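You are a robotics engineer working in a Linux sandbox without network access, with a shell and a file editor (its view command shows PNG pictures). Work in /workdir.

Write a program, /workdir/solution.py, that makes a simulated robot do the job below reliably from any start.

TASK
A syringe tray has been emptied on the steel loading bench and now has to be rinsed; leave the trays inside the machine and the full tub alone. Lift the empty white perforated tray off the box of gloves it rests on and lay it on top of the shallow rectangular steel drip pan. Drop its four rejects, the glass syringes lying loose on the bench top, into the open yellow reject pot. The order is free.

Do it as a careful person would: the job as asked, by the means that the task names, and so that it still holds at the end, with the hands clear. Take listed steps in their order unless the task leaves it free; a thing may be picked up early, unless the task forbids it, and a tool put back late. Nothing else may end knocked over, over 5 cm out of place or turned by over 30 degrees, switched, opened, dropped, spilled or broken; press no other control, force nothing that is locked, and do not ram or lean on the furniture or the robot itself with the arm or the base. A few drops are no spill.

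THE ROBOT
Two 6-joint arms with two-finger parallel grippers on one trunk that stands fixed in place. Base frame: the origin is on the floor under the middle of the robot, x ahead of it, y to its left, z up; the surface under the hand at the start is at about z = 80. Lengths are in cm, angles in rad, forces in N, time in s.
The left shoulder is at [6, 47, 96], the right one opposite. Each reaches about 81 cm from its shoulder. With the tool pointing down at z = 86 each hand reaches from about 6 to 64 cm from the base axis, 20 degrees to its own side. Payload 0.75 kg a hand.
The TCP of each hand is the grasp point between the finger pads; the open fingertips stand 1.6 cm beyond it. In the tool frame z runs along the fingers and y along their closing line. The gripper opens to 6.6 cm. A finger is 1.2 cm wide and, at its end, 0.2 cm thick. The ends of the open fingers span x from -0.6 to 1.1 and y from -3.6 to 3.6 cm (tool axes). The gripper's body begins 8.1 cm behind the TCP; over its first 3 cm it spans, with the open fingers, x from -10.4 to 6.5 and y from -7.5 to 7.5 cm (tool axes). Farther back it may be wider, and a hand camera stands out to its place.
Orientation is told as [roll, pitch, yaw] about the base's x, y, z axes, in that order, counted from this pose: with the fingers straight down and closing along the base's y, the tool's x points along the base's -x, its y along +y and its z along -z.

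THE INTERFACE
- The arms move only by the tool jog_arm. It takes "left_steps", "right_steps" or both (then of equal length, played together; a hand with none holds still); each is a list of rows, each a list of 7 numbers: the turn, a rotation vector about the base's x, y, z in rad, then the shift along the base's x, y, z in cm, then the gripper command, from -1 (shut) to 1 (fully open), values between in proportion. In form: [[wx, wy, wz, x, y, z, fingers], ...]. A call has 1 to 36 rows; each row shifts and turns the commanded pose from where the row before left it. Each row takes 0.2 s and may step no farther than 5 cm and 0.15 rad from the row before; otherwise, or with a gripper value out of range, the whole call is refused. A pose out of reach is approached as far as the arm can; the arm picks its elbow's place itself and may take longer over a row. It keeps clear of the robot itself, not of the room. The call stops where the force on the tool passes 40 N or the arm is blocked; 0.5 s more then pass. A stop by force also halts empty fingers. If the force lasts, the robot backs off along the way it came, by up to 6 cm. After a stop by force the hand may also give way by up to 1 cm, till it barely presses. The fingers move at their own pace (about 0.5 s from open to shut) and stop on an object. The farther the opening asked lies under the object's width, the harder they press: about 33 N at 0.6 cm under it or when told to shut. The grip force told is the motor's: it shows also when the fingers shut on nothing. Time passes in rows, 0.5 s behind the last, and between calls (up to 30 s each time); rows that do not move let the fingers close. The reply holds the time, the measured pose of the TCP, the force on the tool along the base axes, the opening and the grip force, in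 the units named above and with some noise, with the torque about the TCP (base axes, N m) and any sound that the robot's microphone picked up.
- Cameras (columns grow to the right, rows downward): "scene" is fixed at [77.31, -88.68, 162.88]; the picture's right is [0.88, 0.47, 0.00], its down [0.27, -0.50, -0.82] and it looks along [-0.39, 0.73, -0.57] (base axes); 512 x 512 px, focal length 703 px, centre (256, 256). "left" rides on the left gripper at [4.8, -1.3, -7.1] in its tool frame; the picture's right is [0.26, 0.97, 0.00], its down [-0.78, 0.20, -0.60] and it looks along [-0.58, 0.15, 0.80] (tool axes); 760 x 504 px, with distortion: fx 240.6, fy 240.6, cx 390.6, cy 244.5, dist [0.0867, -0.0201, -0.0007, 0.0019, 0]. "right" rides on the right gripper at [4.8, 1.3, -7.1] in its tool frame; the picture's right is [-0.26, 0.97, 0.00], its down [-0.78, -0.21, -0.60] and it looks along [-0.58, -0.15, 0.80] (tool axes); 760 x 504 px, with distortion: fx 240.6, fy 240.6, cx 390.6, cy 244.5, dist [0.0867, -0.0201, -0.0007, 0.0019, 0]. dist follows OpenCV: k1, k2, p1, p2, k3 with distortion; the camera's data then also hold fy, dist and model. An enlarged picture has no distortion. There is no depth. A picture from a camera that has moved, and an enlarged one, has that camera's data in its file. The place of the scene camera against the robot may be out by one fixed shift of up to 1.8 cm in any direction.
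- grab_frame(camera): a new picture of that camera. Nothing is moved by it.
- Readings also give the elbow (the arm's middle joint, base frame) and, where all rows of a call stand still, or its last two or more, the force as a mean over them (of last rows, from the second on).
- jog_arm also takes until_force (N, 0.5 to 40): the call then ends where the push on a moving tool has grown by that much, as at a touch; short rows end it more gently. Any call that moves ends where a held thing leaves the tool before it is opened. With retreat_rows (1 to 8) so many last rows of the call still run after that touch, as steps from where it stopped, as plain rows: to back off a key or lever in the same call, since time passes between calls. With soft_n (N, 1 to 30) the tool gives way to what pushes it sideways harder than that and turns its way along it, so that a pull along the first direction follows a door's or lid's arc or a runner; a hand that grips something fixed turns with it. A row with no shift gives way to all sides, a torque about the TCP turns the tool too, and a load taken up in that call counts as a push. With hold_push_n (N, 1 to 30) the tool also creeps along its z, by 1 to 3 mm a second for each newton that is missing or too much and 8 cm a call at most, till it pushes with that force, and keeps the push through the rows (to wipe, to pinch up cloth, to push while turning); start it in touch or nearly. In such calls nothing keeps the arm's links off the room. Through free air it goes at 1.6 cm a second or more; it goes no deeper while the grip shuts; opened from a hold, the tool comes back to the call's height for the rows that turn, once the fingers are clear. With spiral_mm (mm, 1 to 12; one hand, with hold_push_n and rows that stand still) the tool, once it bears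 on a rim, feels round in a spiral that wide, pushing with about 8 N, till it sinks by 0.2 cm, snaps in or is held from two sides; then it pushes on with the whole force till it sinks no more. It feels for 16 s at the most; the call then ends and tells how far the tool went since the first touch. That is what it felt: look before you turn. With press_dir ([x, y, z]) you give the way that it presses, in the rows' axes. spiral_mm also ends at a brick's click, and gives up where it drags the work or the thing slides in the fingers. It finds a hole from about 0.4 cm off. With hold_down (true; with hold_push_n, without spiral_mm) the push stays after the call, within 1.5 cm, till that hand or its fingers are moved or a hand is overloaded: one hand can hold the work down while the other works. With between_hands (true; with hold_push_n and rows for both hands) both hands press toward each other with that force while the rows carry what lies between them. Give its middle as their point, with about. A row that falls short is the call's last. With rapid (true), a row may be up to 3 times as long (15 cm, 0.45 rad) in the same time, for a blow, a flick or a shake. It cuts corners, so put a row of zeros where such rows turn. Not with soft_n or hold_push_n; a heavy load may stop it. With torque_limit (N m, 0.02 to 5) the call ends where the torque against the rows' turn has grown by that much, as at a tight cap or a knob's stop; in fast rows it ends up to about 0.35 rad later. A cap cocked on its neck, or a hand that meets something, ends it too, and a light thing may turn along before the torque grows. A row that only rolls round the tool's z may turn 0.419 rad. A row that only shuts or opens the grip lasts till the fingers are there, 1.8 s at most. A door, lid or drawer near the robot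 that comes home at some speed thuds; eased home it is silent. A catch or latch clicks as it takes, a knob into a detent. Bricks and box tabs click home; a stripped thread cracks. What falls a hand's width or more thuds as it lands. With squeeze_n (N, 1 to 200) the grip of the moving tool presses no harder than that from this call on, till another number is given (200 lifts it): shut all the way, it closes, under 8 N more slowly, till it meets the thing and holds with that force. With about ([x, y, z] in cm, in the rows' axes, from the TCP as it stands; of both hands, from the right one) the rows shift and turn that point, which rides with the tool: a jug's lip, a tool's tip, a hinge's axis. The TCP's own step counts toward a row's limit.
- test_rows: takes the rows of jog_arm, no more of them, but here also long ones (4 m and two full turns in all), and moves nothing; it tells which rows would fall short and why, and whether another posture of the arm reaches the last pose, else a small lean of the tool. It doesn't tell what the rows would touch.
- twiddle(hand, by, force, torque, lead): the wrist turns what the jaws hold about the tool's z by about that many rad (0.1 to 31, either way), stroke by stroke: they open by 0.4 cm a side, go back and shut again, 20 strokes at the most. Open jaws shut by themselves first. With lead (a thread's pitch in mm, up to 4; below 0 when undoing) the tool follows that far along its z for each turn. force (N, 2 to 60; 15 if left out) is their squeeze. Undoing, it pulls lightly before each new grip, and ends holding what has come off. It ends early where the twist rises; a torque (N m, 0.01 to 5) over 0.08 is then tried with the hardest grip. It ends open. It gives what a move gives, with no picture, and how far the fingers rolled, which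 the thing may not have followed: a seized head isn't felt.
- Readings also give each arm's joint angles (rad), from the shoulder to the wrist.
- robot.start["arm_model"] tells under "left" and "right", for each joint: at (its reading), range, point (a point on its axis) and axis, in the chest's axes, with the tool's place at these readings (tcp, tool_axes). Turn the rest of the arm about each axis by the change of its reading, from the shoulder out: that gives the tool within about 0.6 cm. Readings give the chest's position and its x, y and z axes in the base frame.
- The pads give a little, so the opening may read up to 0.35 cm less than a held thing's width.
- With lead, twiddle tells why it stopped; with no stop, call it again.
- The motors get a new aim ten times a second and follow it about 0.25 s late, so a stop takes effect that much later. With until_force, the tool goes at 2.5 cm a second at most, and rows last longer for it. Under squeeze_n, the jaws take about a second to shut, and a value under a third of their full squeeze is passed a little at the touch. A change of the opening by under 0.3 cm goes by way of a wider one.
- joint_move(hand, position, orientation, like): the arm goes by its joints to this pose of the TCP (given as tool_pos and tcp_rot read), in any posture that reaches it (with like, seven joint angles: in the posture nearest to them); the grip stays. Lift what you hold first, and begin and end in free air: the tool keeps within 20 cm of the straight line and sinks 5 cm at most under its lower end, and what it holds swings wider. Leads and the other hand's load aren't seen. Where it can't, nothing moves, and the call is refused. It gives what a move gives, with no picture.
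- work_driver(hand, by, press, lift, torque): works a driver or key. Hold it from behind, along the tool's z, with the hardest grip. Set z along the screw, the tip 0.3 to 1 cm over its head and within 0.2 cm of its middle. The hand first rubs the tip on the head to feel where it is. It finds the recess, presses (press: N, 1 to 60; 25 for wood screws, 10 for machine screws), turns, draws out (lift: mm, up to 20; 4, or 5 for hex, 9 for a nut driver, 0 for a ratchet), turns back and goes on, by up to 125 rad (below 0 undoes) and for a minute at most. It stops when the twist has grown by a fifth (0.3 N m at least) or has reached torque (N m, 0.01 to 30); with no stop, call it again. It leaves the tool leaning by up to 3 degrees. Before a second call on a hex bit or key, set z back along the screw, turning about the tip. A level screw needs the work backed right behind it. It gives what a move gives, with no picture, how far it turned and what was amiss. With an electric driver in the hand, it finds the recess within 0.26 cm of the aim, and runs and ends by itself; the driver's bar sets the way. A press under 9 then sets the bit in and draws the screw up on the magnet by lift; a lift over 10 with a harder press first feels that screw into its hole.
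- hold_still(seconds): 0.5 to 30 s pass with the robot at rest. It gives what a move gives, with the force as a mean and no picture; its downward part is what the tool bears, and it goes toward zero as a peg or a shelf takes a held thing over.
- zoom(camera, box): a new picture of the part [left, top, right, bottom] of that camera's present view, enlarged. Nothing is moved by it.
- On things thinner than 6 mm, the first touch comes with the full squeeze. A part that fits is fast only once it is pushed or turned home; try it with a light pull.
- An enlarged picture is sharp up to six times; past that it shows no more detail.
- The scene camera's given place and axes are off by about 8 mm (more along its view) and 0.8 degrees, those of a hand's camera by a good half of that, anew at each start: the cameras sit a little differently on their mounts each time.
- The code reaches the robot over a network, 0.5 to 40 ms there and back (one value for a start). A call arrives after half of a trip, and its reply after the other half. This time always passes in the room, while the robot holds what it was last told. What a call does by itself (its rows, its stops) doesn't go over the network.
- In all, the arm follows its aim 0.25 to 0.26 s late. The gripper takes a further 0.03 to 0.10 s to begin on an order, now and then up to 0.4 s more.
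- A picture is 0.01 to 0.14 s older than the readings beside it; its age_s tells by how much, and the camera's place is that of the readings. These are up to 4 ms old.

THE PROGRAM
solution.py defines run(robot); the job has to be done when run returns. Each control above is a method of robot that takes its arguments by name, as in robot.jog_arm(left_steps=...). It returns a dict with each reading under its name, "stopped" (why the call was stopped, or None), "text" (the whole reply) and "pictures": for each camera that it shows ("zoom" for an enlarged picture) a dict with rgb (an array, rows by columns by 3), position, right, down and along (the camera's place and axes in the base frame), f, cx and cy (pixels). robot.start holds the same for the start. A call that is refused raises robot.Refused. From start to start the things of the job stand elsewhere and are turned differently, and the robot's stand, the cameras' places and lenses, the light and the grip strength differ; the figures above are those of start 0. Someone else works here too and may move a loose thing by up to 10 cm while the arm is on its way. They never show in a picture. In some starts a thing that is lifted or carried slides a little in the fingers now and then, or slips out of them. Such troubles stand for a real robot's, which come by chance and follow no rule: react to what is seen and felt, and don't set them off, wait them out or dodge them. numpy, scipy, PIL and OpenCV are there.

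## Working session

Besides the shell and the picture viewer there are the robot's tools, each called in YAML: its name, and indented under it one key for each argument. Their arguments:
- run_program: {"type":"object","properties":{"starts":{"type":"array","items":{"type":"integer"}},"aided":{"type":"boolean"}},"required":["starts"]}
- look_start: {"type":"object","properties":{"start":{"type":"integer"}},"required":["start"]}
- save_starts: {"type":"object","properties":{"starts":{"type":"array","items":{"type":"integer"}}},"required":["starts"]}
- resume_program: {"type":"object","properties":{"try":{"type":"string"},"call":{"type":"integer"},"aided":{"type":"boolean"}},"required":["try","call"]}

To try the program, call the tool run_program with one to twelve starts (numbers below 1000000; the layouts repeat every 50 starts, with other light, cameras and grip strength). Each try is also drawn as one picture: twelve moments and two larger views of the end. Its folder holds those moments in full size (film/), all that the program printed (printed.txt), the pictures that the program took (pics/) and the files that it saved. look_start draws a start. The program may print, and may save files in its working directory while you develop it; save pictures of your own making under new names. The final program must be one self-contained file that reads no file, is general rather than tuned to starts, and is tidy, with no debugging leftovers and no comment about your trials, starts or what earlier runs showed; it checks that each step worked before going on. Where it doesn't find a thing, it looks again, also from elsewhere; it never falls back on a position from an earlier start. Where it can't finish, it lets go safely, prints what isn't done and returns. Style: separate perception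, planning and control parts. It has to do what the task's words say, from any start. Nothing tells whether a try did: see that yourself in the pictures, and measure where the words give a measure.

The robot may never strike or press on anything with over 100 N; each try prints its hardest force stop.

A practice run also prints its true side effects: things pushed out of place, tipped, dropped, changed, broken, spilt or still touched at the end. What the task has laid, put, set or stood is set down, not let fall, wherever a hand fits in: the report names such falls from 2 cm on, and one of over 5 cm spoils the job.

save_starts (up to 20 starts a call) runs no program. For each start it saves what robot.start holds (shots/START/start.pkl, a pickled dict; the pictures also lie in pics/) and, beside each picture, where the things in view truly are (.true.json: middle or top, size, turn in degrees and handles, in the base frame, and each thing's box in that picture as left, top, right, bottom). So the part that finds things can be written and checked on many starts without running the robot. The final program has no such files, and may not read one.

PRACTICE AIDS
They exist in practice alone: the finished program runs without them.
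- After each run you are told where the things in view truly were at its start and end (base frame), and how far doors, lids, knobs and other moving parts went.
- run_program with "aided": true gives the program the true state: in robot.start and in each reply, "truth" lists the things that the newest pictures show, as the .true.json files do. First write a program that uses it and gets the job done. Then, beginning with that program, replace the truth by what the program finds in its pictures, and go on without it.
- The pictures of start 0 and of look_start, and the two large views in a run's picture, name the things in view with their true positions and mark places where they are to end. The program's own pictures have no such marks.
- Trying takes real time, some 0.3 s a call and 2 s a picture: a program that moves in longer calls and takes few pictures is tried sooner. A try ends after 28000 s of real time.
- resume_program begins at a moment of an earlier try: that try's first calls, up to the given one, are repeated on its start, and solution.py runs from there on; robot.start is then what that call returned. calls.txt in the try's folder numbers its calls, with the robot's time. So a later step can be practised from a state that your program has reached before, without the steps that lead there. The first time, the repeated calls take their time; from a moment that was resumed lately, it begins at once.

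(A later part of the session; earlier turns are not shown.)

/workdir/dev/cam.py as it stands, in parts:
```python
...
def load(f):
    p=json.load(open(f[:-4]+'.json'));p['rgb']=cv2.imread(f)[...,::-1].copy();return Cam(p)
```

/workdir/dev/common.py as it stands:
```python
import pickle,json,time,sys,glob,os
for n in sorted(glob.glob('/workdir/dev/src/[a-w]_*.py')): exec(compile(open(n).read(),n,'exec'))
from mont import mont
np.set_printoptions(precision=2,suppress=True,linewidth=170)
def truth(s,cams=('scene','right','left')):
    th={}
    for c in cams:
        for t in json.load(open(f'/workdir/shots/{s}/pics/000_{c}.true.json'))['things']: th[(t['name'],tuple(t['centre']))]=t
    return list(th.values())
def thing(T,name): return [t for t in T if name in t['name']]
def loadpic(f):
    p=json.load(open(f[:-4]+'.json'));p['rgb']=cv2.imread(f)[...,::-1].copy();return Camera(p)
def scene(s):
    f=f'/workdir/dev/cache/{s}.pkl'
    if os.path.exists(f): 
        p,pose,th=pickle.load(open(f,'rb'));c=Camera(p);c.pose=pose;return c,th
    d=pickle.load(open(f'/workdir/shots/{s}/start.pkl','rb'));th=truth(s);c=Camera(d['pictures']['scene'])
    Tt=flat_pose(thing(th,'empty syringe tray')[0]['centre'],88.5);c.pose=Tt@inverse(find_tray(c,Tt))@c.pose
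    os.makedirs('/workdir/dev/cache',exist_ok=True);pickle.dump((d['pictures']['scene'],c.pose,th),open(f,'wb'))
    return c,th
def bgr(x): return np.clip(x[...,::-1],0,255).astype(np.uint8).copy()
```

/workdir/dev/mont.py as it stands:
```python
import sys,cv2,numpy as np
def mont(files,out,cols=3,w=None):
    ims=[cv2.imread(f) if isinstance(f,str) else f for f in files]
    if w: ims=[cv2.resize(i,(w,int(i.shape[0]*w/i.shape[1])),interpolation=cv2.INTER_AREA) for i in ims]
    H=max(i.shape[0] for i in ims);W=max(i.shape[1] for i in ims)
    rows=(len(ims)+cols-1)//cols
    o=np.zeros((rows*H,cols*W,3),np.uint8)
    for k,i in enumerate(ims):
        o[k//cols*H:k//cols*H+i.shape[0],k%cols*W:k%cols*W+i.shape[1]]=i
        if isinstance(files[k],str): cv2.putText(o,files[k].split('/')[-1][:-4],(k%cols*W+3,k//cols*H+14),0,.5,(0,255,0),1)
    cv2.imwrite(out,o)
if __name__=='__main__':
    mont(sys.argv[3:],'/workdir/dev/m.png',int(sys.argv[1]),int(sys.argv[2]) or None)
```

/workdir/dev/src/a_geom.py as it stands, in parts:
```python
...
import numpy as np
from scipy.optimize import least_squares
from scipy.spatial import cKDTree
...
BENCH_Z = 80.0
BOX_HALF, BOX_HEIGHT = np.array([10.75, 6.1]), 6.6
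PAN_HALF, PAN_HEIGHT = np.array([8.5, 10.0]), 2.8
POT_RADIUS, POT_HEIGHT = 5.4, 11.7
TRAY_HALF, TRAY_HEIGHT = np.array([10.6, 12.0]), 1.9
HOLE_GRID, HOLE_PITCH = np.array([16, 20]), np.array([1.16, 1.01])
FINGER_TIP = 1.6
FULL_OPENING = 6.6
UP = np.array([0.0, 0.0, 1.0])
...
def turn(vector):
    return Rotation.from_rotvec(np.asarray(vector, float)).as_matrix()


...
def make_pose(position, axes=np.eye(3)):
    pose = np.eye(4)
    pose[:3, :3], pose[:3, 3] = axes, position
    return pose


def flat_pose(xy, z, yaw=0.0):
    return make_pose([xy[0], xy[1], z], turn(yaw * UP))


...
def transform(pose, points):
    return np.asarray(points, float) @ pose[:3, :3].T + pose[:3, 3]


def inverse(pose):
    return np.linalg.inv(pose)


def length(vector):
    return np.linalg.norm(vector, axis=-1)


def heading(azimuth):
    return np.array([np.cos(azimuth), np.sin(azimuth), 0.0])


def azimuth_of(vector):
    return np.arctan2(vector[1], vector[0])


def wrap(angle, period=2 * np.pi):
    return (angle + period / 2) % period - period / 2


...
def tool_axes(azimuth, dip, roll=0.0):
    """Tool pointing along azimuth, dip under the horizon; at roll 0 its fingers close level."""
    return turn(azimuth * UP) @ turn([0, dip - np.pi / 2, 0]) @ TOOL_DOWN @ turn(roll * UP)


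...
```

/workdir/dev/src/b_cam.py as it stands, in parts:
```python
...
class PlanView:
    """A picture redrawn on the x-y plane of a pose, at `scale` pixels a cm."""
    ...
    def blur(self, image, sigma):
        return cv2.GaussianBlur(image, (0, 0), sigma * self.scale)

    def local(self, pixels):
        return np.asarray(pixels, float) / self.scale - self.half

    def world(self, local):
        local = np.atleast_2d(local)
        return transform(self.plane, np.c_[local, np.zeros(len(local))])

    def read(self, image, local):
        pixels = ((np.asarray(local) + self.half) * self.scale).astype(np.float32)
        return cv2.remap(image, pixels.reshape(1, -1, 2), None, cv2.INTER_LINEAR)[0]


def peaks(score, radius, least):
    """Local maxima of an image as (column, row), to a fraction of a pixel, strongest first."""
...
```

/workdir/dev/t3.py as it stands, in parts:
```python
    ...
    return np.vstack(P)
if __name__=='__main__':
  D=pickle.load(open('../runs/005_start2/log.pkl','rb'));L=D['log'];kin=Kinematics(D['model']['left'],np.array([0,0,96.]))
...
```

```bash
cd /workdir/dev; python3 - <<'E'
from common import *
seen={}
for f in glob.glob('/workdir/runs/*/log.pkl'):
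    L=pickle.load(open(f,'rb'))
    for e in L['log'] if isinstance(L,dict) else L:
        for t in (e.get('truth') or []): seen[t['name']]=(f[14:24],t.get('centre'),t.get('size'),t.get('yaw'))
for k,v in seen.items():print(k,v)
ims=[]
for s in (16,17,21,25,29,31,27,3):
    c,T=scene(s);tr=thing(T,'empty syringe tray')[0]['centre']
    v=PlanView(c,flat_pose([tr[0]+15,tr[1]-23],89.7),(45,50),5);im=bgr(v.rgb*v.seen[...,None])
    p=thing(T,'pan')[0];P=flat_pose(p['centre'],89.7,np.radians(p['yaw']))
    px=lambda X:((transform(inverse(v.plane),X)[:,:2]+v.half)*v.scale).astype(np.int32)
    cv2.polylines(im,[px(transform(P,[[10,8.5,0],[-10,8.5,0],[-10,-8.5,0],[10,-8.5,0]]))],True,(0,0,255))
    cv2.circle(im,tuple(px(P[None,:3,3])[0].tolist()),80,(0,255,0))
    cv2.putText(im,str(s),(5,20),0,.7,(0,255,0),2);ims.append(im)
mont(ims,'m.png',4)
E
```

```text
empty syringe tray ('005_start2', [52.0, 23.0, 87.5], [24.0, 21.2, 1.9], -90.0)
steel drip pan ('005_start2', [45.9, -4.8, 81.4], [20.0, 17.0, 2.8], 60.0)
sound sample syringe ('005_start2', [25.9, -13.0, 80.5], [1.2, 1.1, 6.6], -90.0)
reject pot ('005_start2', [31.3, 15.6, 85.9], [10.8, 10.8, 11.7], 94.0)
cracked sample syringe ('005_start2', [25.9, -18.0, 80.5], [1.2, 1.1, 6.6], -90.0)
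tip cap ('005_start2', [22.5, -3.0, 80.4], [0.7, 0.7, 1.7], -90.0)
sponge ('005_start2', [51.0, 50.0, 81.6], None, None)
right bench drawer ('006_start2', [37.8, -19.8, 67.3], None, None)
box of nitrile gloves ('005_start2', [52.0, 23.0, 83.3], [21.5, 12.2, 6.6], 0.0)
magnifying glass ('005_start2', [51.5, 69.5, 80.9], [19.0, 8.3, 1.8], -85.0)
tare button ('005_start2', [69.4, 39.2, 81.9], None, None)
felt marker ('005_start2', [76.5, 21.6, 80.8], [1.6, 1.6, 12.3], 8.0)
batch card ('007_start2', [63.0, 72.0, 80.0], [12.7, 7.6, 0.0], -86.0)
marker cap ('005_start2', [77.2, 16.3, 80.8], [1.6, 1.6, 4.0], 8.0)
bench scale ('005_start2', [82.0, 47.0, 80.9], [24.0, 32.0, 1.8], -90.0)
reject pot lid ('005_start2', [85.0, 18.0, 80.5], [11.6, 11.6, 1.0], -90.0)
```

View /workdir/dev/m.png

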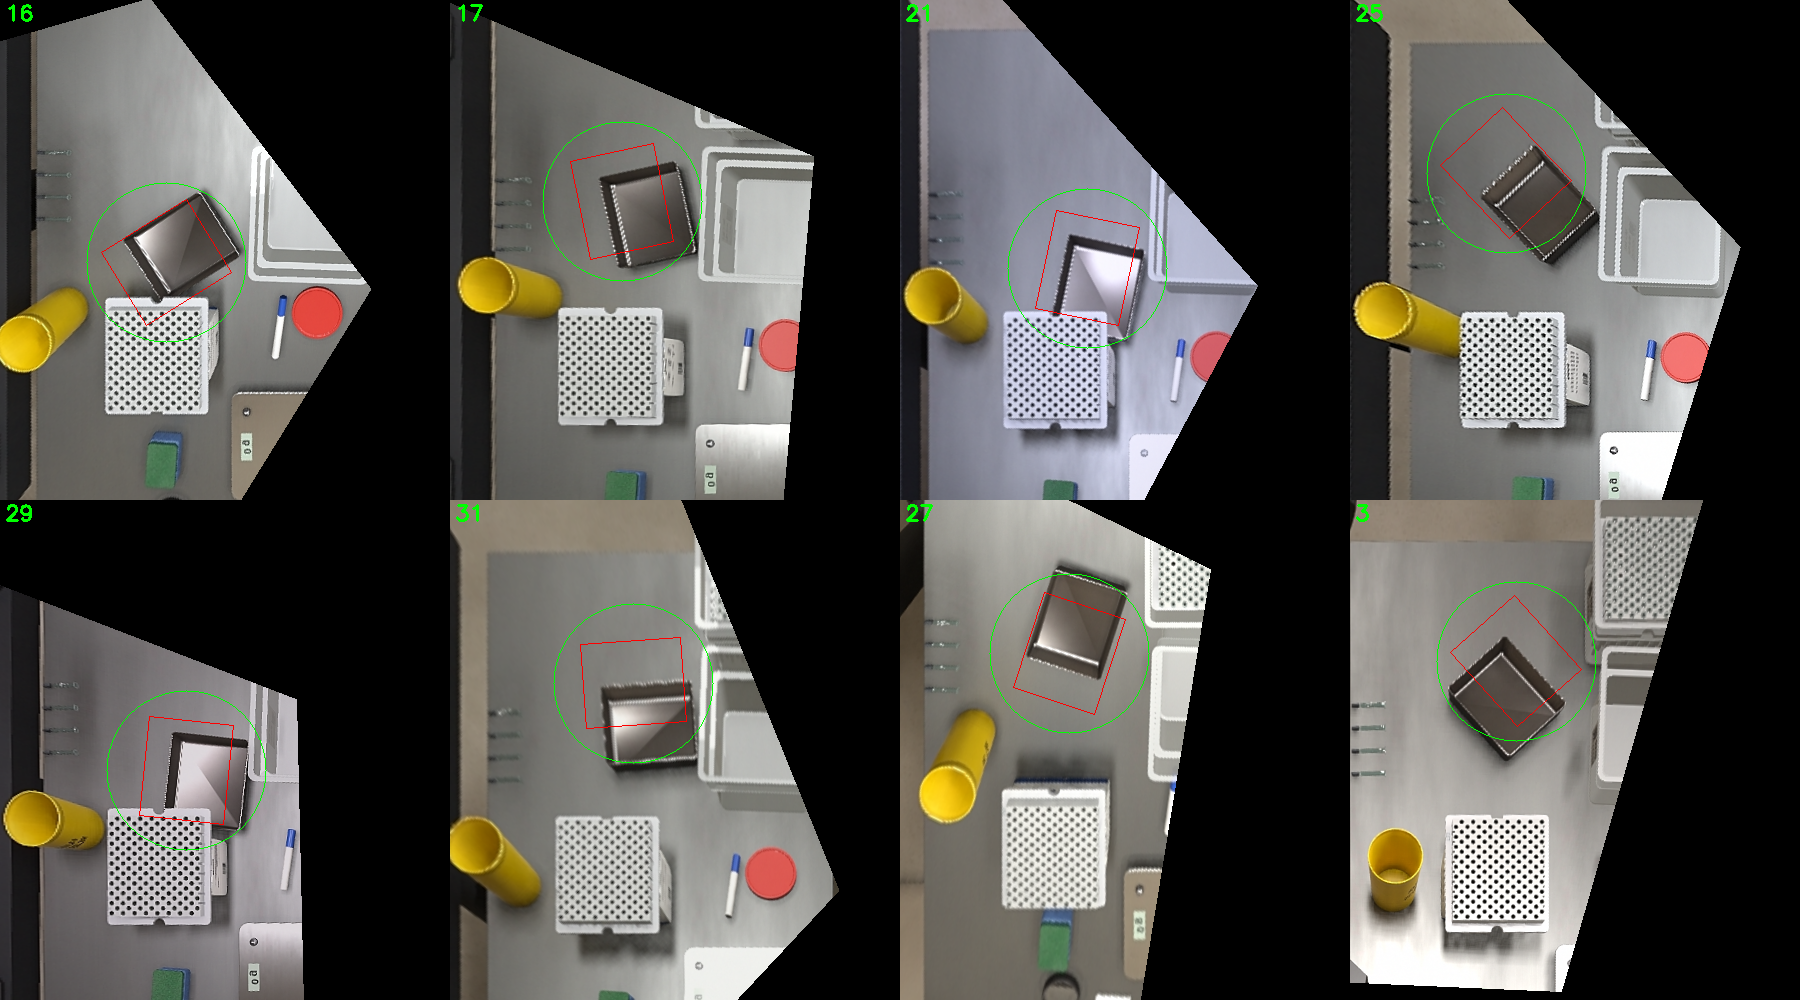

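```bash
cd /workdir/dev; cat > src/d_syringe.py <<'E'
def green_excess(view):
    """How much greener each place of a plan view is than the surface around it."""
    red, green, blue = np.log(view.blur(view.rgb, 0.12) + 25).transpose(2, 0, 1)
    excess = []
    for ratio, weight in ((green - red, 1), (green - blue, 2)):
        coded = np.clip(128 + 250 * ratio, 0, 255).astype(np.uint8)
        around = (cv2.medianBlur(coded, 2 * int(2 * view.scale) + 1).astype(np.float32) - 128) / 250
        excess.append(weight * (ratio - around))
    return np.where(view.seen, np.clip(np.minimum(*excess), -0.03, 0.2), 0).astype(np.float32)


def strip(along, across):
    """A grid of points over a rectangle, given as two ranges."""
    return np.stack(np.meshgrid(np.arange(along[0], along[1] + 0.01, 0.2),
                                np.arange(across[0], across[1] + 0.01, 0.1)), -1).reshape(-1, 2)


def syringe_evidence(view, green, shade, place):
    """Greenness of the barrel and darkness of the cap for a syringe at (x, y, yaw towards its cap)."""
    def mean(image, along, across):
        return view.read(image, strip(along, across) @ turn(place[2] * UP)[:2, :2].T + place[:2]).mean()

    def ridge(image, along):
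        return mean(image, along, (-0.3, 0.3)) - (mean(image, along, (0.7, 1.0)) + mean(image, along, (-1.0, -0.7))) / 2

    cap = ridge(shade, (2.4, 3.6)) - 0.5 * ridge(shade, (4.1, 4.5)) - 0.5 * ridge(shade, (1.2, 1.8))
    return ridge(green, (-3.6, 1.8)), cap


def barrel_spots(view, green):
    """Places and directions where the plan view shows a thin green bar."""
    reach = int(3 * view.scale)
    x, y = np.meshgrid(*[np.arange(-reach, reach + 1) / view.scale] * 2)
    yaws, scores = np.arange(0, np.pi, np.pi / 24), []
    for yaw in yaws:
        along, across = x * np.cos(yaw) + y * np.sin(yaw), y * np.cos(yaw) - x * np.sin(yaw)
        halves = []
        for half in (np.abs(along - 1.3) < 1.3, np.abs(along + 1.3) < 1.3):
            core, *sides = [(half & (np.abs(across - c) < w)).astype(np.float32) for c, w in ((0, 0.35), (0.95, 0.25), (-0.95, 0.25))]
            halves += [cv2.filter2D(green, -1, core / core.sum() - side / side.sum()) for side in sides]
        scores.append(np.min(halves, axis=0))
    best = np.argmax(scores, axis=0)
    spots = peaks(np.max(scores, axis=0), int(0.7 * view.scale), 0.02)[:16]
    return [np.r_[view.local(spot), yaws[best[int(round(spot[1])), int(round(spot[0]))]]] for spot in spots]


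def find_syringes(camera, centre, half):
    """Poses of the syringes lying on the bench around a centre; x points from the middle to the cap."""
    view = PlanView(camera, flat_pose(centre, SYRINGE_Z), half, 8)
    green = green_excess(view)
    shade = np.where(view.seen, -np.log(view.blur(view.grey, 0.12) + 25), -5).astype(np.float32)
    shade = np.minimum(shade, np.median(shade[view.seen]) + 0.7) if view.seen.any() else shade

    def cost(place):
        barrel, cap = syringe_evidence(view, green, shade, place)
        return -barrel - 0.15 * cap

    found = []
    for x, y, yaw in barrel_spots(view, green):
        starts = [np.r_[[x, y] + slide * heading(way)[:2], way] for way in (yaw, yaw + np.pi) for slide in (0, 0.5, 1, 1.5, 2)]
        start = min(starts, key=cost)
        place = minimize(cost, start, method="Nelder-Mead", options=dict(
            initial_simplex=start + np.vstack([np.zeros(3), np.diag([0.25, 0.25, 0.08])]), xatol=0.02, fatol=1e-3)).x
        barrel, cap = syringe_evidence(view, green, shade, place)
        pose = flat_pose(view.world(place[:2])[0], SYRINGE_Z, place[2])
        if barrel > 0.03 and cap > 0.08 and all(length(pose[:3, 3] - other[:3, 3]) > 0.8 for other, *_ in found):
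            found.append((pose, barrel, cap))
    return found


E
sed -i 's/from scipy.optimize import least_squares/from scipy.optimize import least_squares, minimize/; s/^FINGER_TIP = 1.6/SYRINGE_LENGTH, SYRINGE_Z = 7.6, BENCH_Z + 0.45\nFINGER_TIP = 1.6/' src/a_geom.py
cat > t5.py <<'E'
from common import *
ims=[]
def show(c,ctr,half,tag):
    t=time.time();F=find_syringes(c,ctr,half);dt=time.time()-t
    v=PlanView(c,flat_pose(ctr,SYRINGE_Z),half,8);im=bgr(v.rgb*v.seen[...,None]);g=bgr(np.repeat(green_excess(v)[...,None],3,2)*1500)
    for P,b,k in F:
        q=((transform(inverse(v.plane)@P,[[-3.8,0,0],[3.8,0,0]])[:,:2]+v.half)*8).astype(int)
        cv2.circle(im,tuple(q[0].tolist()),2,(0,255,0),-1);cv2.circle(im,tuple(q[1].tolist()),2,(0,0,255),-1)
    cv2.putText(im,tag,(3,15),0,.5,(0,255,255),1);ims.append(np.hstack([im,g]))
    print(tag,round(dt,1),[(P[:2,3].round(1).tolist(),round(float(np.degrees(azimuth_of(P[:3,0])))),round(float(b),3),round(float(k),2)) for P,b,k in F])
if __name__=='__main__':
  for s in range(0,40,2):
    c,T=scene(s);tr=thing(T,'empty syringe tray')[0]['centre']
    show(loadpic(f'/workdir/shots/{s}/pics/000_right.png'),[tr[0]-26,tr[1]-33],(12,18),f'{s}r')
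  for f in ('003_right','008_right','086_right','009_zoom'):
    show(loadpic(f'/workdir/runs/006_start2/pics/{f}.png'),[26,-10],(12,18),f)
  mont(ims,'m.png',5)
E
python3 t5.py
```

```text
0r 1.2 [([27.4, -15.1], -178, 0.05, 0.46), ([27.2, -10.1], -177, 0.046, 0.41), ([27.0, -5.2], -176, 0.044, 0.38), ([27.6, -20.1], -178, 0.035, 0.45)]
2r 1.0 [([25.8, -15.2], -178, 0.05, 0.47), ([25.7, -10.1], -179, 0.051, 0.46), ([25.6, -5.1], -178, 0.045, 0.41), ([26.0, -20.3], -179, 0.043, 0.49)]
4r 0.9 [([29.5, -7.7], 179, 0.054, 0.44), ([29.4, -12.8], 180, 0.049, 0.44), ([29.2, -17.9], 179, 0.04, 0.45), ([29.6, -2.6], 179, 0.042, 0.45)]
6r 1.2 [([29.3, -9.0], 178, 0.052, 0.4), ([29.2, -13.9], 178, 0.051, 0.43), ([29.0, -18.8], 178, 0.05, 0.44), ([28.8, -23.7], 178, 0.042, 0.45)]
8r 1.2 [([26.3, -7.9], -177, 0.051, 0.33), ([26.3, -12.8], -177, 0.052, 0.4), ([26.4, -17.7], -178, 0.051, 0.43), ([26.6, -22.6], -179, 0.042, 0.41)]
10r 1.2 [([24.2, 0.9], 180, 0.048, 0.36), ([24.1, -9.3], 180, 0.045, 0.4), ([24.1, -4.2], 180, 0.044, 0.4), ([24.1, -14.4], 180, 0.037, 0.39)]
12r 1.1 [([31.2, -3.1], -178, 0.042, 0.37), ([31.4, -8.0], -179, 0.037, 0.41), ([31.1, 1.8], -178, 0.037, 0.37), ([31.5, -12.9], -179, 0.032, 0.42)]
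14r 1.2 [([27.2, -12.4], 179, 0.05, 0.43), ([27.3, -2.7], 179, 0.048, 0.38), ([27.3, -7.5], 179, 0.049, 0.39), ([27.1, -17.3], 178, 0.041, 0.41)]
16r 1.2 [([26.7, -13.3], -180, 0.051, 0.47), ([26.6, -3.3], -179, 0.049, 0.42), ([26.6, -8.3], -180, 0.049, 0.44), ([26.7, -18.3], 179, 0.046, 0.45)]
18r 0.9 [([25.8, -13.7], -178, 0.051, 0.41), ([25.6, -18.8], -178, 0.046, 0.45)]
20r 1.1 [([26.9, -10.4], -180, 0.046, 0.37), ([28.0, -5.7], -180, 0.032, 0.13), ([26.7, -15.3], 180, 0.044, 0.37), ([26.7, -20.2], 180, 0.036, 0.37)]
22r 1.2 [([27.2, -7.3], -179, 0.053, 0.39), ([27.2, -12.3], -180, 0.048, 0.4), ([28.3, -2.4], -179, 0.036, 0.13), ([27.1, -17.3], 180, 0.04, 0.42)]
24r 1.3 [([24.9, -13.0], -176, 0.049, 0.47), ([24.6, -8.0], -176, 0.049, 0.44), ([24.2, -3.1], -176, 0.047, 0.43), ([25.2, -18.0], -176, 0.04, 0.49)]
26r 1.2 [([26.3, -12.7], -177, 0.057, 0.45), ([26.3, -7.6], -176, 0.054, 0.27), ([26.5, -17.8], -177, 0.05, 0.48)]
28r 0.9 [([24.3, -12.6], 180, 0.052, 0.47), ([24.3, -2.5], -180, 0.049, 0.44), ([24.3, -7.5], 180, 0.049, 0.44), ([24.3, -17.5], 179, 0.044, 0.48)]
30r 1.1 [([24.0, -3.9], -178, 0.047, 0.43), ([24.2, -13.9], -178, 0.047, 0.47), ([24.1, -8.9], -178, 0.045, 0.47), ([24.4, -18.9], -178, 0.04, 0.49)]
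32r 1.2 [([25.7, -13.0], -179, 0.04, 0.22), ([24.9, -18.0], -179, 0.04, 0.5)]
34r 1.0 [([27.3, -1.3], -180, 0.05, 0.42), ([27.4, 3.7], -180, 0.045, 0.39), ([27.2, -6.3], 179, 0.046, 0.45), ([27.1, -11.1], 179, 0.039, 0.42)]
36r 1.3 [([24.9, -7.0], 180, 0.052, 0.43), ([24.8, -11.9], 179, 0.049, 0.48), ([24.9, -2.1], 180, 0.049, 0.43), ([24.8, -16.7], 179, 0.046, 0.49)]
38r 0.9 [([25.1, 2.7], -178, 0.048, 0.46), ([25.2, -2.3], -178, 0.048, 0.45), ([25.4, -7.3], -178, 0.047, 0.46), ([25.5, -12.2], -179, 0.04, 0.43)]
003_right 0.9 [([26.3, -15.0], -179, 0.054, 0.52), ([26.1, -9.8], -179, 0.053, 0.51), ([26.5, -20.2], -180, 0.048, 0.46), ([26.0, -4.6], -179, 0.049, 0.41)]
008_right 1.4 [([26.5, -14.7], 177, 0.058, 0.57), ([26.7, -20.2], 177, 0.052, 0.54), ([26.1, -3.9], -179, 0.044, 0.38), ([26.2, -9.2], 178, 0.034, 0.62)]
086_right 1.3 [([26.2, -19.1], 180, 0.046, 0.6), ([25.8, -12.0], -153, 0.045, 0.53), ([25.6, -4.1], -176, 0.033, 0.45)]
009_zoom 1.0 [([28.1, -13.1], 178, 0.047, 0.2), ([30.7, -8.3], -1, 0.034, 0.12)]
```

View /workdir/dev/m.png

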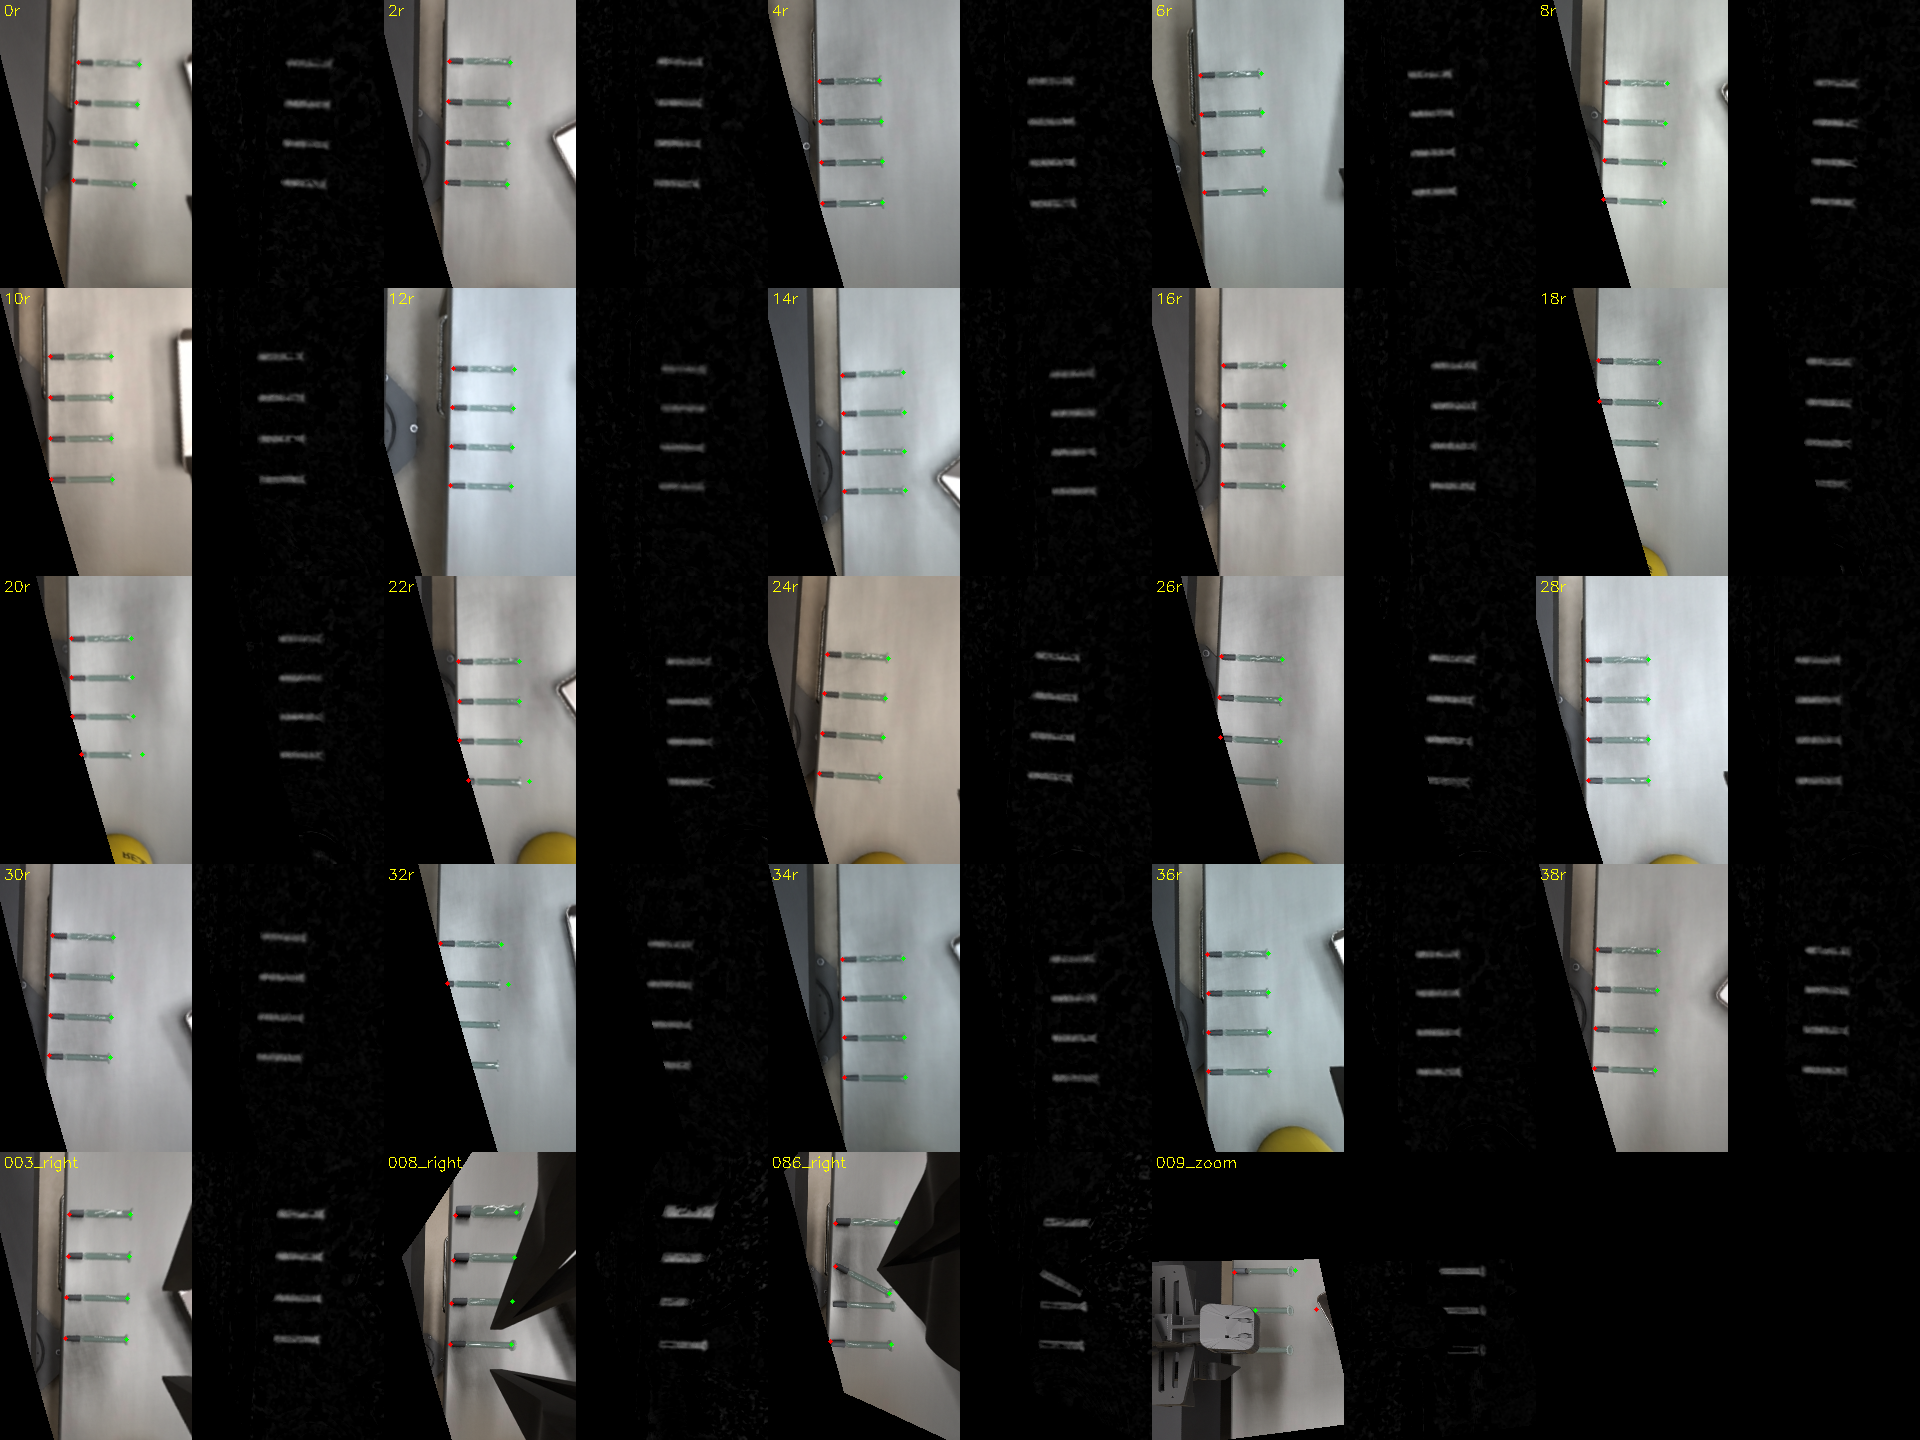

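```bash
cd /workdir/dev; cat > src/k_kin.py <<'E'
# --------------------------------------------------------------------------- planning

class Kinematics:
    """Closed-form kinematics of one arm, elbow up, with its sizes taken from the arm model."""

    STRAIGHT = np.array([[0.0, 0.0, 1.0], [0.0, 1.0, 0.0], [-1.0, 0.0, 0.0]])
    JOINTS = [0, 1, 3, 4, 5, 6]
    LEAST_FOLD = 0.55

    def __init__(self, model, chest):
        points, tcp = np.array(model["point"], float), np.array(model["tcp"], float)
        self.shoulder = chest + points[1]
        upper_arm, forearm = points[3] - points[1], points[5] - points[3]
        self.upper_arm, self.forearm, self.hand = length(upper_arm), length(forearm), length(tcp - points[5])
        ahead = np.cross(model["axis"][1], UP)
        self.crank = np.arctan2(upper_arm @ ahead, upper_arm[2]) - model["at"][1]
        mirror = np.sign(model["axis"][0][2])
        self.signs = np.array([mirror, 1, 1, mirror, 1, mirror])
        self.limits = np.array(model["range"], float)[self.JOINTS]
        self.limits[2, 0] = max(self.limits[2, 0], self.crank + self.LEAST_FOLD)

    def frames(self, joints):
        """Elbow point, wrist point and tool pose."""
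        waist, lift, elbow, twist, bend, roll = joints * self.signs
        plane = turn(waist * UP)
        elbow_at = self.shoulder + plane @ turn([0, lift + self.crank, 0]) @ (self.upper_arm * UP)
        forearm = plane @ turn([0, lift + elbow - np.pi / 2, 0]) @ turn([twist, 0, 0])
        wrist_at = elbow_at + self.forearm * forearm[:, 0]
        axes = forearm @ turn([0, bend, 0]) @ turn([roll, 0, 0]) @ self.STRAIGHT
        return elbow_at, wrist_at, make_pose(wrist_at + self.hand * axes[:, 2], axes)

    def pose(self, joints):
        return self.frames(joints)[2]

    def postures(self, pose):
        """The joint angles that give a tool pose, with the wrist bent either way; stops not heeded."""
        wrist = pose[:3, 3] - self.hand * pose[:3, 2] - self.shoulder
        span, a, b = length(wrist), self.upper_arm, self.forearm
        if not abs(a - b) + 5 < span < a + b:
            return []
        waist = azimuth_of(wrist)
        lean = np.arccos(wrist[2] / span) - np.arccos((a * a + span * span - b * b) / (2 * a * span))
        fold = np.arccos((span * span - a * a - b * b) / (2 * a * b))
        rest = (turn(waist * UP) @ turn([0, lean + fold - np.pi / 2, 0])).T @ pose[:3, :3] @ self.STRAIGHT.T
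        bend = np.arccos(np.clip(rest[0, 0], -1, 1))
        twist, roll = np.arctan2(rest[1, 0], -rest[2, 0]), np.arctan2(rest[0, 1], rest[0, 2])
        return [np.r_[waist, lean - self.crank, fold + self.crank, wrist_joints] * self.signs
                for wrist_joints in ([twist, bend, roll], [wrap(twist + np.pi), -bend, wrap(roll + np.pi)])]

    def slack(self, joints):
        """How far the nearest joint is from its stop."""
        return min((joints - self.limits[:, 0]).min(), (self.limits[:, 1] - joints).min())

    def solve(self, pose, like, slack=0.0):
        """The posture for a pose with the wrist bent as in `like`; None if the joints do not allow it."""
        options = self.postures(pose)
        joints = options[int(like[4] < 0)] if options else None
        return joints if options and self.slack(joints) >= slack else None

    def trace(self, poses, like, slack=0.0):
        """Postures along a chain of nearby poses; None if one is out of reach or the wrist would whirl."""
        chain = []
        for pose in poses:
            joints = self.solve(pose, like, slack)
            if joints is None or (chain and np.abs(joints - chain[-1]).max() > 1.0):
                return None
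            chain.append(joints)
        return chain


E
cat > src/l_room.py <<'E'
def block_points(x, y, z):
    """Points over the faces of a block given by three ranges."""
    ticks = [np.linspace(low, high, int((high - low) / 1.5) + 2) for low, high in (x, y, z)]
    grid = np.stack(np.meshgrid(*ticks), -1).reshape(-1, 3)
    return grid[np.any([np.isin(grid[:, i], ticks[i][[0, -1]]) for i in range(3)], axis=0)]


def finger_points(opening):
    """Points over both fingers, in the tool frame; a finger widens and thickens from its tip."""
    points = []
    for back in np.arange(0, 9.7, 0.8):
        share = min(back / 7.3, 1)
        for x in np.linspace(-0.3 - share, 0.75 + 2.35 * share, 3):
            points += [[x, side * (opening / 2 + thickness), FINGER_TIP - back]
                       for side in (-1, 1) for thickness in (0, 0.2 + 2.2 * share)]
    return np.array(points)


GRIPPER_BODY = np.vstack([block_points((-2, 2.5), (-7.5, 7.5), (-11.2, -8.1)),
                          block_points((-3, 3), (-3, 3), (-16, -11.2)),
                          block_points((-10.4, -6), (-2.2, 2.2), (-14, -9)),
                          block_points((4, 6.5), (-2.5, 2.5), (-9, -6.8))])
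TRAY_BODY = block_points(TRAY_HALF[0] * np.array([-1, 1]), TRAY_HALF[1] * np.array([-1, 1]), (-TRAY_HEIGHT, 0))
SYRINGE_BODY = block_points(SYRINGE_LENGTH / 2 * np.array([-1, 1]), (-0.4, 0.4), (-0.4, 0.4))


def block_distance(points, top, half, height):
    """Signed distance from points to a block, given the pose of its top face."""
    local = np.abs(transform(inverse(top), points) + height / 2 * UP) - np.r_[half, height / 2]
    return length(np.maximum(local, 0)) + np.minimum(local.max(axis=1), 0)


class Layout:
    """Where the things stand, each as the pose of its top face, and how near something comes to them."""

    def __init__(self, tray, box, pan, pot):
        self.tray, self.box, self.pan, self.pot = tray, box, pan, pot

    def distance(self, name, points):
        if name == "bench":
            return points[:, 2] - BENCH_Z
        if name == "stand":
            return length(np.maximum(points[:, ::2] - STAND_EDGE, 0))
        if name in ("pot", "pot wall"):
            local = transform(inverse(self.pot), points)
            outside = length(local[:, :2]) - POT_RADIUS
            if name == "pot wall":
                outside = np.abs(outside + 0.3) - 0.3
            return np.hypot(np.maximum(outside, 0), np.maximum(local[:, 2], 0))
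        sizes = {"tray": (TRAY_HALF, TRAY_HEIGHT), "box": (BOX_HALF, BOX_HEIGHT), "pan": (PAN_HALF, PAN_HEIGHT)}
        return block_distance(points, getattr(self, name), *sizes[name])

    def clearance(self, points, names):
        return min(self.distance(name, points).min() for name in names)

    def arm_clearance(self, kinematics, joints, names):
        """Least distance of the gripper's body, the wrist and the forearm from the named things."""
        elbow, wrist, tool = kinematics.frames(joints)
        knuckle = wrist + np.outer(np.linspace(-2, 3, 3), tool[:3, 2])
        return min(self.clearance(transform(tool, GRIPPER_BODY), names), self.clearance(knuckle, names) - 4.2,
                   self.clearance(np.linspace(wrist, elbow, 9), names) - 3.2)


E
sed -i 's/^FINGER_TIP = 1.6/STAND_EDGE = np.array([17.0, 83.5])\nFINGER_TIP = 1.6/' src/a_geom.py
cat > t6.py <<'E'
from common import *
rad=np.radians
d0=pickle.load(open('/workdir/shots/0/start.pkl','rb'))
K={h:Kinematics(d0['arm_model'][h],np.array(d0['chest position'])) for h in ('left','right')}
def layout(s):
    T=truth(s);c=thing(T,'empty syringe tray')[0]['centre'];p=thing(T,'pan')[0]
    return Layout(flat_pose(c,88.5),flat_pose(c,86.6),flat_pose(p['centre'],82.8,rad(p['yaw']-90)),flat_pose(thing(T,'reject pot')[0]['centre'],91.7))
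def release(Ly,az,dip,roll,off,back=0):
    u=heading(az);ax=tool_axes(az,dip,roll)
    tip=Ly.pan[:3,3]-u*(10.8+off+back);tip[2]=82.8-3.4*np.sin(dip)-.3
    down=ax[:,1]*-np.sign(ax[2,1])
    return make_pose(tip-3.3*down-1.6*ax[:,2],ax)
if __name__=='__main__':
  print(K['left'].limits,K['left'].shoulder)
  for s in range(40):
    Ly=layout(s);out=[]
    for h in ('left',):
      for dip in (24,34):
       for roll in (-1,1):
        line=''
        for az in range(-130,31,5):
            best=-9
            for off in (0,1,2):
                P=[release(Ly,rad(az),rad(dip),roll*np.pi/2,off,b) for b in (0,4)]
                q=[K[h].solve(p,[0,0,0,0,-1],-9) for p in P]
                if any(x is None or x[2]<K[h].limits[2,0] or x[2]>K[h].limits[2,1] for x in q): continue
                c=min(Ly.arm_clearance(K[h],x,('pot','box','stand')) for x in q)
                f=Ly.clearance(transform(P[0],finger_points(6.6)),('pan','box'))
                best=max(best,c if f>.6 else -5)
            line+=' ' if best==-9 else 'f' if best==-5 else '.' if best<.5 else str(min(9,int(best+.5)))
        out.append(line)
    print('%2d'%s,'|'.join(out))
E
python3 t6.py
```

```text
[[-3.05  3.05]
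 [-1.82  1.22]
 [ 0.75  3.11]
 [-3.05  3.05]
 [-1.83  2.2 ]
 [-3.05  3.05]] [ 6.01 46.99 96.01]
 0     11.....fff......21....       |    11.....fff...124211...       |     2.....fff......221111       |     2.....fff...134321111       
 1      1111.........21fff.         |     11........13431fff.         |      222.........21fff          |      1........24542fff          
 2    .ffffffff............11...    |   ..ffffffff.........21111..    |   ..fffffff............1111.    |   ....ffffff.........221111.    
 3           22333346899999         |          22333346899999         |           566667899999          |           566667899999          
 4          .......fff.124578       |         ........fff146888       |         ......1fff1345689       |         ........fff367899       
 5         .11111....fff.1          |        .111......ffff4          |         23342....fff.           |         23211....ffff           
 6         .........fff.146         |        .........fff4677         |         ....1...fff.246         |         ....1...fff5788         
 7     .ffffff................      |    ..ffffff.......121.....      |    .ffffff...........11...      |    ..fffff........232111..      
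 8        111ffff..3466542          |       111.fff..3655552          |        43ffff13557764           |        443fff13577764           
 9       1.1..fff....23465443       |      111...fff...25665444       |      .11..fff..124557554        |      .11...fff.124787654        
10     111111......ffff2211111      |    111..........fff3121111      |    322222......ffff2321222      |    3221.........fff3222122      
11      11.11.fff.....24433323      |     111....fff..2555443333      |     221111fff..11124543333      |     2211...fff.13576544333      
12          ff221..12578877         |         ff221..12579877         |         ff5543345789999         |         ff5543345799999         
13      ffffffffffff..........fff6  |     fffffffffffff........1fff6  |     ffffffffffff..........fff67 |     fffffffffffff........1fff88 
14    fffffffff...............ff    |   ffffffffff........211...ff    |   fffffffff...........1...fff   |   ffffffffff........2211..fff   
15     ffffffffff...............f   |    fffffffffff.............2f   |   fffffffffff................   |   ffffffffffff.............22   
16       ffffffffffff........fff5   |      fffffffffffff......13fff   |      ffffffffffff........fff5   |      fffffffffffff.....113fff   
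17         ....fff...........       |        .....fff........23       |        ....fff..........        |        .....fff.......12        
18      fffffffffff.............    |     ffffffffffff..........13    |     fffffffffff11...........    |     ffffffffffff..........13    
19       .......fff.......14554     |      .......fff.....2555554     |      .......fff....1.12467      |      .......fff....1357777      
20     ffffffffffffff...........2   |    ffffffffffffff........1345   |    ffffffffffffff...........2   |    ffffffffffffff........1345   
21        fffffffffffff..........   |       ffffffffffffff.......12   |       fffffffffffff..........   |       ffffffffffffff.......23   
22      1111.fff.............       |     1.....fff.......21...       |     3221.fff..........1.        |     2.....fff.......2111        
23    1............fff........      |   ..............fff.......      |   1............fff........      |   11............fff.......      
24        .........fff......24      |       .........fff...12465      |       .........fff......2       |       .........fff...1346       
25           111........24          |          1........1467          |          3431....12224          |          1121....13567          
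26          222fff.....123          |         221ffff....345          |          55fff....232           |          42ffff...245           
27           2331....fff..          |          21.......fff5          |           642....fff.           |           1.1.....fff           
28       ffffffffffff...........f   |      fffffffffffff.........23   |      ffffffffffff...........f   |      fffffffffffff.........23   
29         ffffffffffff.........    |        fffffffffffff......23    |        ffffffffffff........     |        fffffffffffff.....12     
30      ffffffff...........34333    |     fffffffff........2444433    |     ffffffff...........34443    |     fffffffff.......13455543    
31            1111.fff3567          |           .122.ffff567          |            2333fff677           |            1344ffff77           
32      11111..fff.1.2443222        |     1111....fff145543322        |      44331.fff.223554321        |      44221..fff257654331        
33     f...........fff...232222     |    ............fff.13433222     |    ............fff...233333     |    ............fff.23433333     
34      222221fff.......2211.       |     2222..ffff....3443111       |     555443fff.......22211       |     5552..ffff...14543221       
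35       fff11......234666554       |      fff.1......367766654       |       ff332...12445688665       |       ff231...12579998865       
36        2211.fff.......23         |       21...fff.....2453         |       5431.fff.......23         |       31...fff....13453         
37        fffffffffff.........      |       fffffffffff.......12      |       ffff.f..fff........       |       fffff.fffff.......2       
38      1ffff1......11243fff1       |     11fff.......255532fff       |     3ffff21....132353fff2       |     42fff11....1357543fff       
39     2111fff.............fff      |    2111fff.......1221..fff      |    4321fff..........1..fff      |    4431fff.......2321..fff      
```

```bash
cd /workdir/dev; cat > t7.py <<'E'
from t6 import *
def best_release(Ly,h,roll,dips=(24,34)):
    line='';top=-9
    for az in (range(-130,31,5) if h=='left' else range(-20,141,5)):
        best=-9
        for dip in dips:
            for off in (0,1):
                P=[release(Ly,rad(az),rad(dip),roll*np.pi/2,off,b) for b in (0,4)]
                q=[K[h].solve(p,[0,0,0,0,-1],-9) for p in P]
                if any(x is None or x[2]<K[h].limits[2,0] or x[2]>2.6 for x in q): continue
                c=min(Ly.arm_clearance(K[h],x,('pot','box','stand')) for x in q)
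                f=Ly.clearance(transform(P[0],finger_points(6.6)),('pan','box'))
                best=max(best,c if f>.6 else -5)
        line+=' ' if best==-9 else 'f' if best==-5 else '.' if best<.5 else str(min(9,int(best+.5)))
    return line
def picks(Ly,h,roll,dip):
    sg=1 if h=='left' else -1;line=''
    for off in range(-40,41,10):
        d=np.arctan2(-12*sg,10.6);u=heading(d);ax=tool_axes(d+rad(off),rad(dip),roll*np.pi/2)
        tip=transform(Ly.tray,[-10.6,12*sg,-.95])+u*5.5
        P=[make_pose(tip-1.6*ax[:,2]-b*heading(d+rad(off)),ax) for b in (0,4,7)]
        q=[K[h].solve(p,[0,0,0,0,-1],-9) for p in P]
        if any(x is None or x[2]<K[h].limits[2,0] or x[2]>3 for x in q): line+=' ';continue
        best=min(min(Ly.arm_clearance(K[h],x,('pot','box','stand','pan')) for x in q),min(Ly.clearance(transform(p,finger_points(6.6)),('pot','pan')) for p in P))
        line+='.' if best<.5 else str(min(9,int(best+.5)))
    return line
if __name__=='__main__':
  for s in range(40):
    Ly=layout(s)
    print('%2d'%s,'|'.join(picks(Ly,h,r,d) for h in ('left','right') for r in (-1,1) for d in (14,)),'||',picks(Ly,'right',1,22),'|',picks(Ly,'right',-1,22),'||',best_release(Ly,'right',1))
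E
python3 t7.py
```

```text
 0 999877655|999987641|  .......|  ....... ||   .....11 |   ....111 || 1111111.fff   f99999999ffffff9   
 1 999876431|9999742..|.....21..|....121.. || ....12221 | .....2221 || fff.....        ff9999999999999  
 2 999877655|999987531|  .......|  ....... ||   ....111 |   ....111 || 221111ffffff579999999ffffff99    
 3 99975421.|998641...|         |          ||           |           || 9999ffffff999999999fffff         
 4 999877641|9998642..|  ..1431 |  135531  ||    3564   |    .133   || 89999999999999ffffff9999         
 5 999877655|999987654|.......11|.....1211 || .....1222 | .......12 || f7778888899fffff99999999999      
 6 999877652|99997531.| ....1...| ..242... ||  ..242111 |  ....2111 || 99999999999999ffffff999999       
 7 999877531|9998642..|....1....|..132.... || ..1331111 | ....11111 || 111.ffffff23f6899999fffff99999   
 8 99975421.|999742...|....242..|...2353.. || ...135411 | ....24311 || 332fffff      9999999999fffff    
 9 99987653.|9998531..|  ..142..|  13453.. ||   1346311 |   ..13311 || 6544ffffff799999999999999fff     
10 999877655|999987642|    .... |    ....  ||     ...   |     ...   || 221222112ffffff99999999999999    
11 999877653|99998531.|         |          ||           |           || 443333323ffffff999999999ffff     
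12 999877664|99999642.|         |          ||           |           || ffffff999999999999999ffff        
13 999877655|999987654|    .... |    .21.  ||     .22   |     ...   ||    .fffff999999999999999f        
14 999877542|9999642..|  .......|  .11.... ||   .121111 |   ...1111 || 211.ffffff2357999999fffff9999    
15 999877655|999987654|.........|......... || .....1111 | ......111 || ......22ffffff999999999fffff     
16 999877654|99998642.|  ...11..|  ..231.. ||   ..24211 |   ...1211 ||   .ffffff999999999999999f        
17 999877655|999987655|  .......|  ......2 ||   ......2 |   ....... || .124579999ffffff999999999        
18 999877655|999987655|  .......|  ...13.. ||   ...1311 |   .....11 ||  ....1357fffff9999999999ff       
19 999877654|99998753.|  ...21..|  .2442.. ||   .244211 |   ...2211 || 5777767777ffffff9999999999f      
20 999877655|999987655|  .......|  ....... ||   ...2111 |   .....11 ||  ...13456788ffffff999999999      
21 999877655|999987655|  ......1|  .....23 ||   .....23 |   ......1 ||    ...235799999fffff999          
22 999877655|999987655|  .......|  ....... ||   ....... |   ....... || 111ffffff24   9999999999ffffff   
23 999877655|999987654|  .......|  ....... ||   ...1111 |   ....111 || .........ff     99999999999999f  
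24 999877655|999987655|  .......|  ....11. ||   ....121 |   ......1 || 1346899999999ffffff9999999       
25 999877665|999998864|  .....1 |  .....2  ||    ....   |    ....   || 9999fffff9999999999ffffff        
26 999877655|999987655|  ......1|  .....13 ||   .....12 |   ......1 || 99999fffff999999999999999f       
27 999877665|999998876|         |          ||           |           || f899999999999999ffffff99         
28 999877655|999987655|  .......|  ....... ||   ......1 |   ......1 ||   ....2fffff9999999999fff        
29 999877655|999987653|.......23|......234 || ......134 | .......13 ||   ..124579999ffffff99999         
30 999877653|99998531.|  ...1...|  ..12... ||   ..12111 |   ...1111 || 345554ffffff9999999999fffff      
31 999877531|9998631..|  ..1365 |  134655  ||    3457   |    .135   || 999999999fffff999999999          
32 999876532|9999742..|  ...2...|  ..131.. ||   ..13211 |   ...2111 || 3322222223f   ff999999999ffff    
33 999877642|9999742..|  .......|  ..1.... ||   ..21111 |   ...1111 || 4333333345577ffffff999999999     
34 999877655|999987655|    .... |    ..2.  ||     ..2   |     ...   || 3221fffff346799999999999fffff    
35 999877653|99998531.|         |          ||           |           || 886ffffff8999999999fffff999      
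36 999877655|999987655|  .......|  ....... ||   ......1 |   ....... || 5433ffffffff9999999999999fff     
37 999877655|999987655|.........|.....12.. || .....1311 | .......11 || ...2357ffffff9999999999999       
38 999877653|99998631.|    ..31 |    .231  ||     .23   |     ..2   || fffff344456789999999ffffff99     
39 999877655|999987654|    .... |    ..1.  ||     ..1   |     ...   || ffffff..1234578999999ffffff99f   
```

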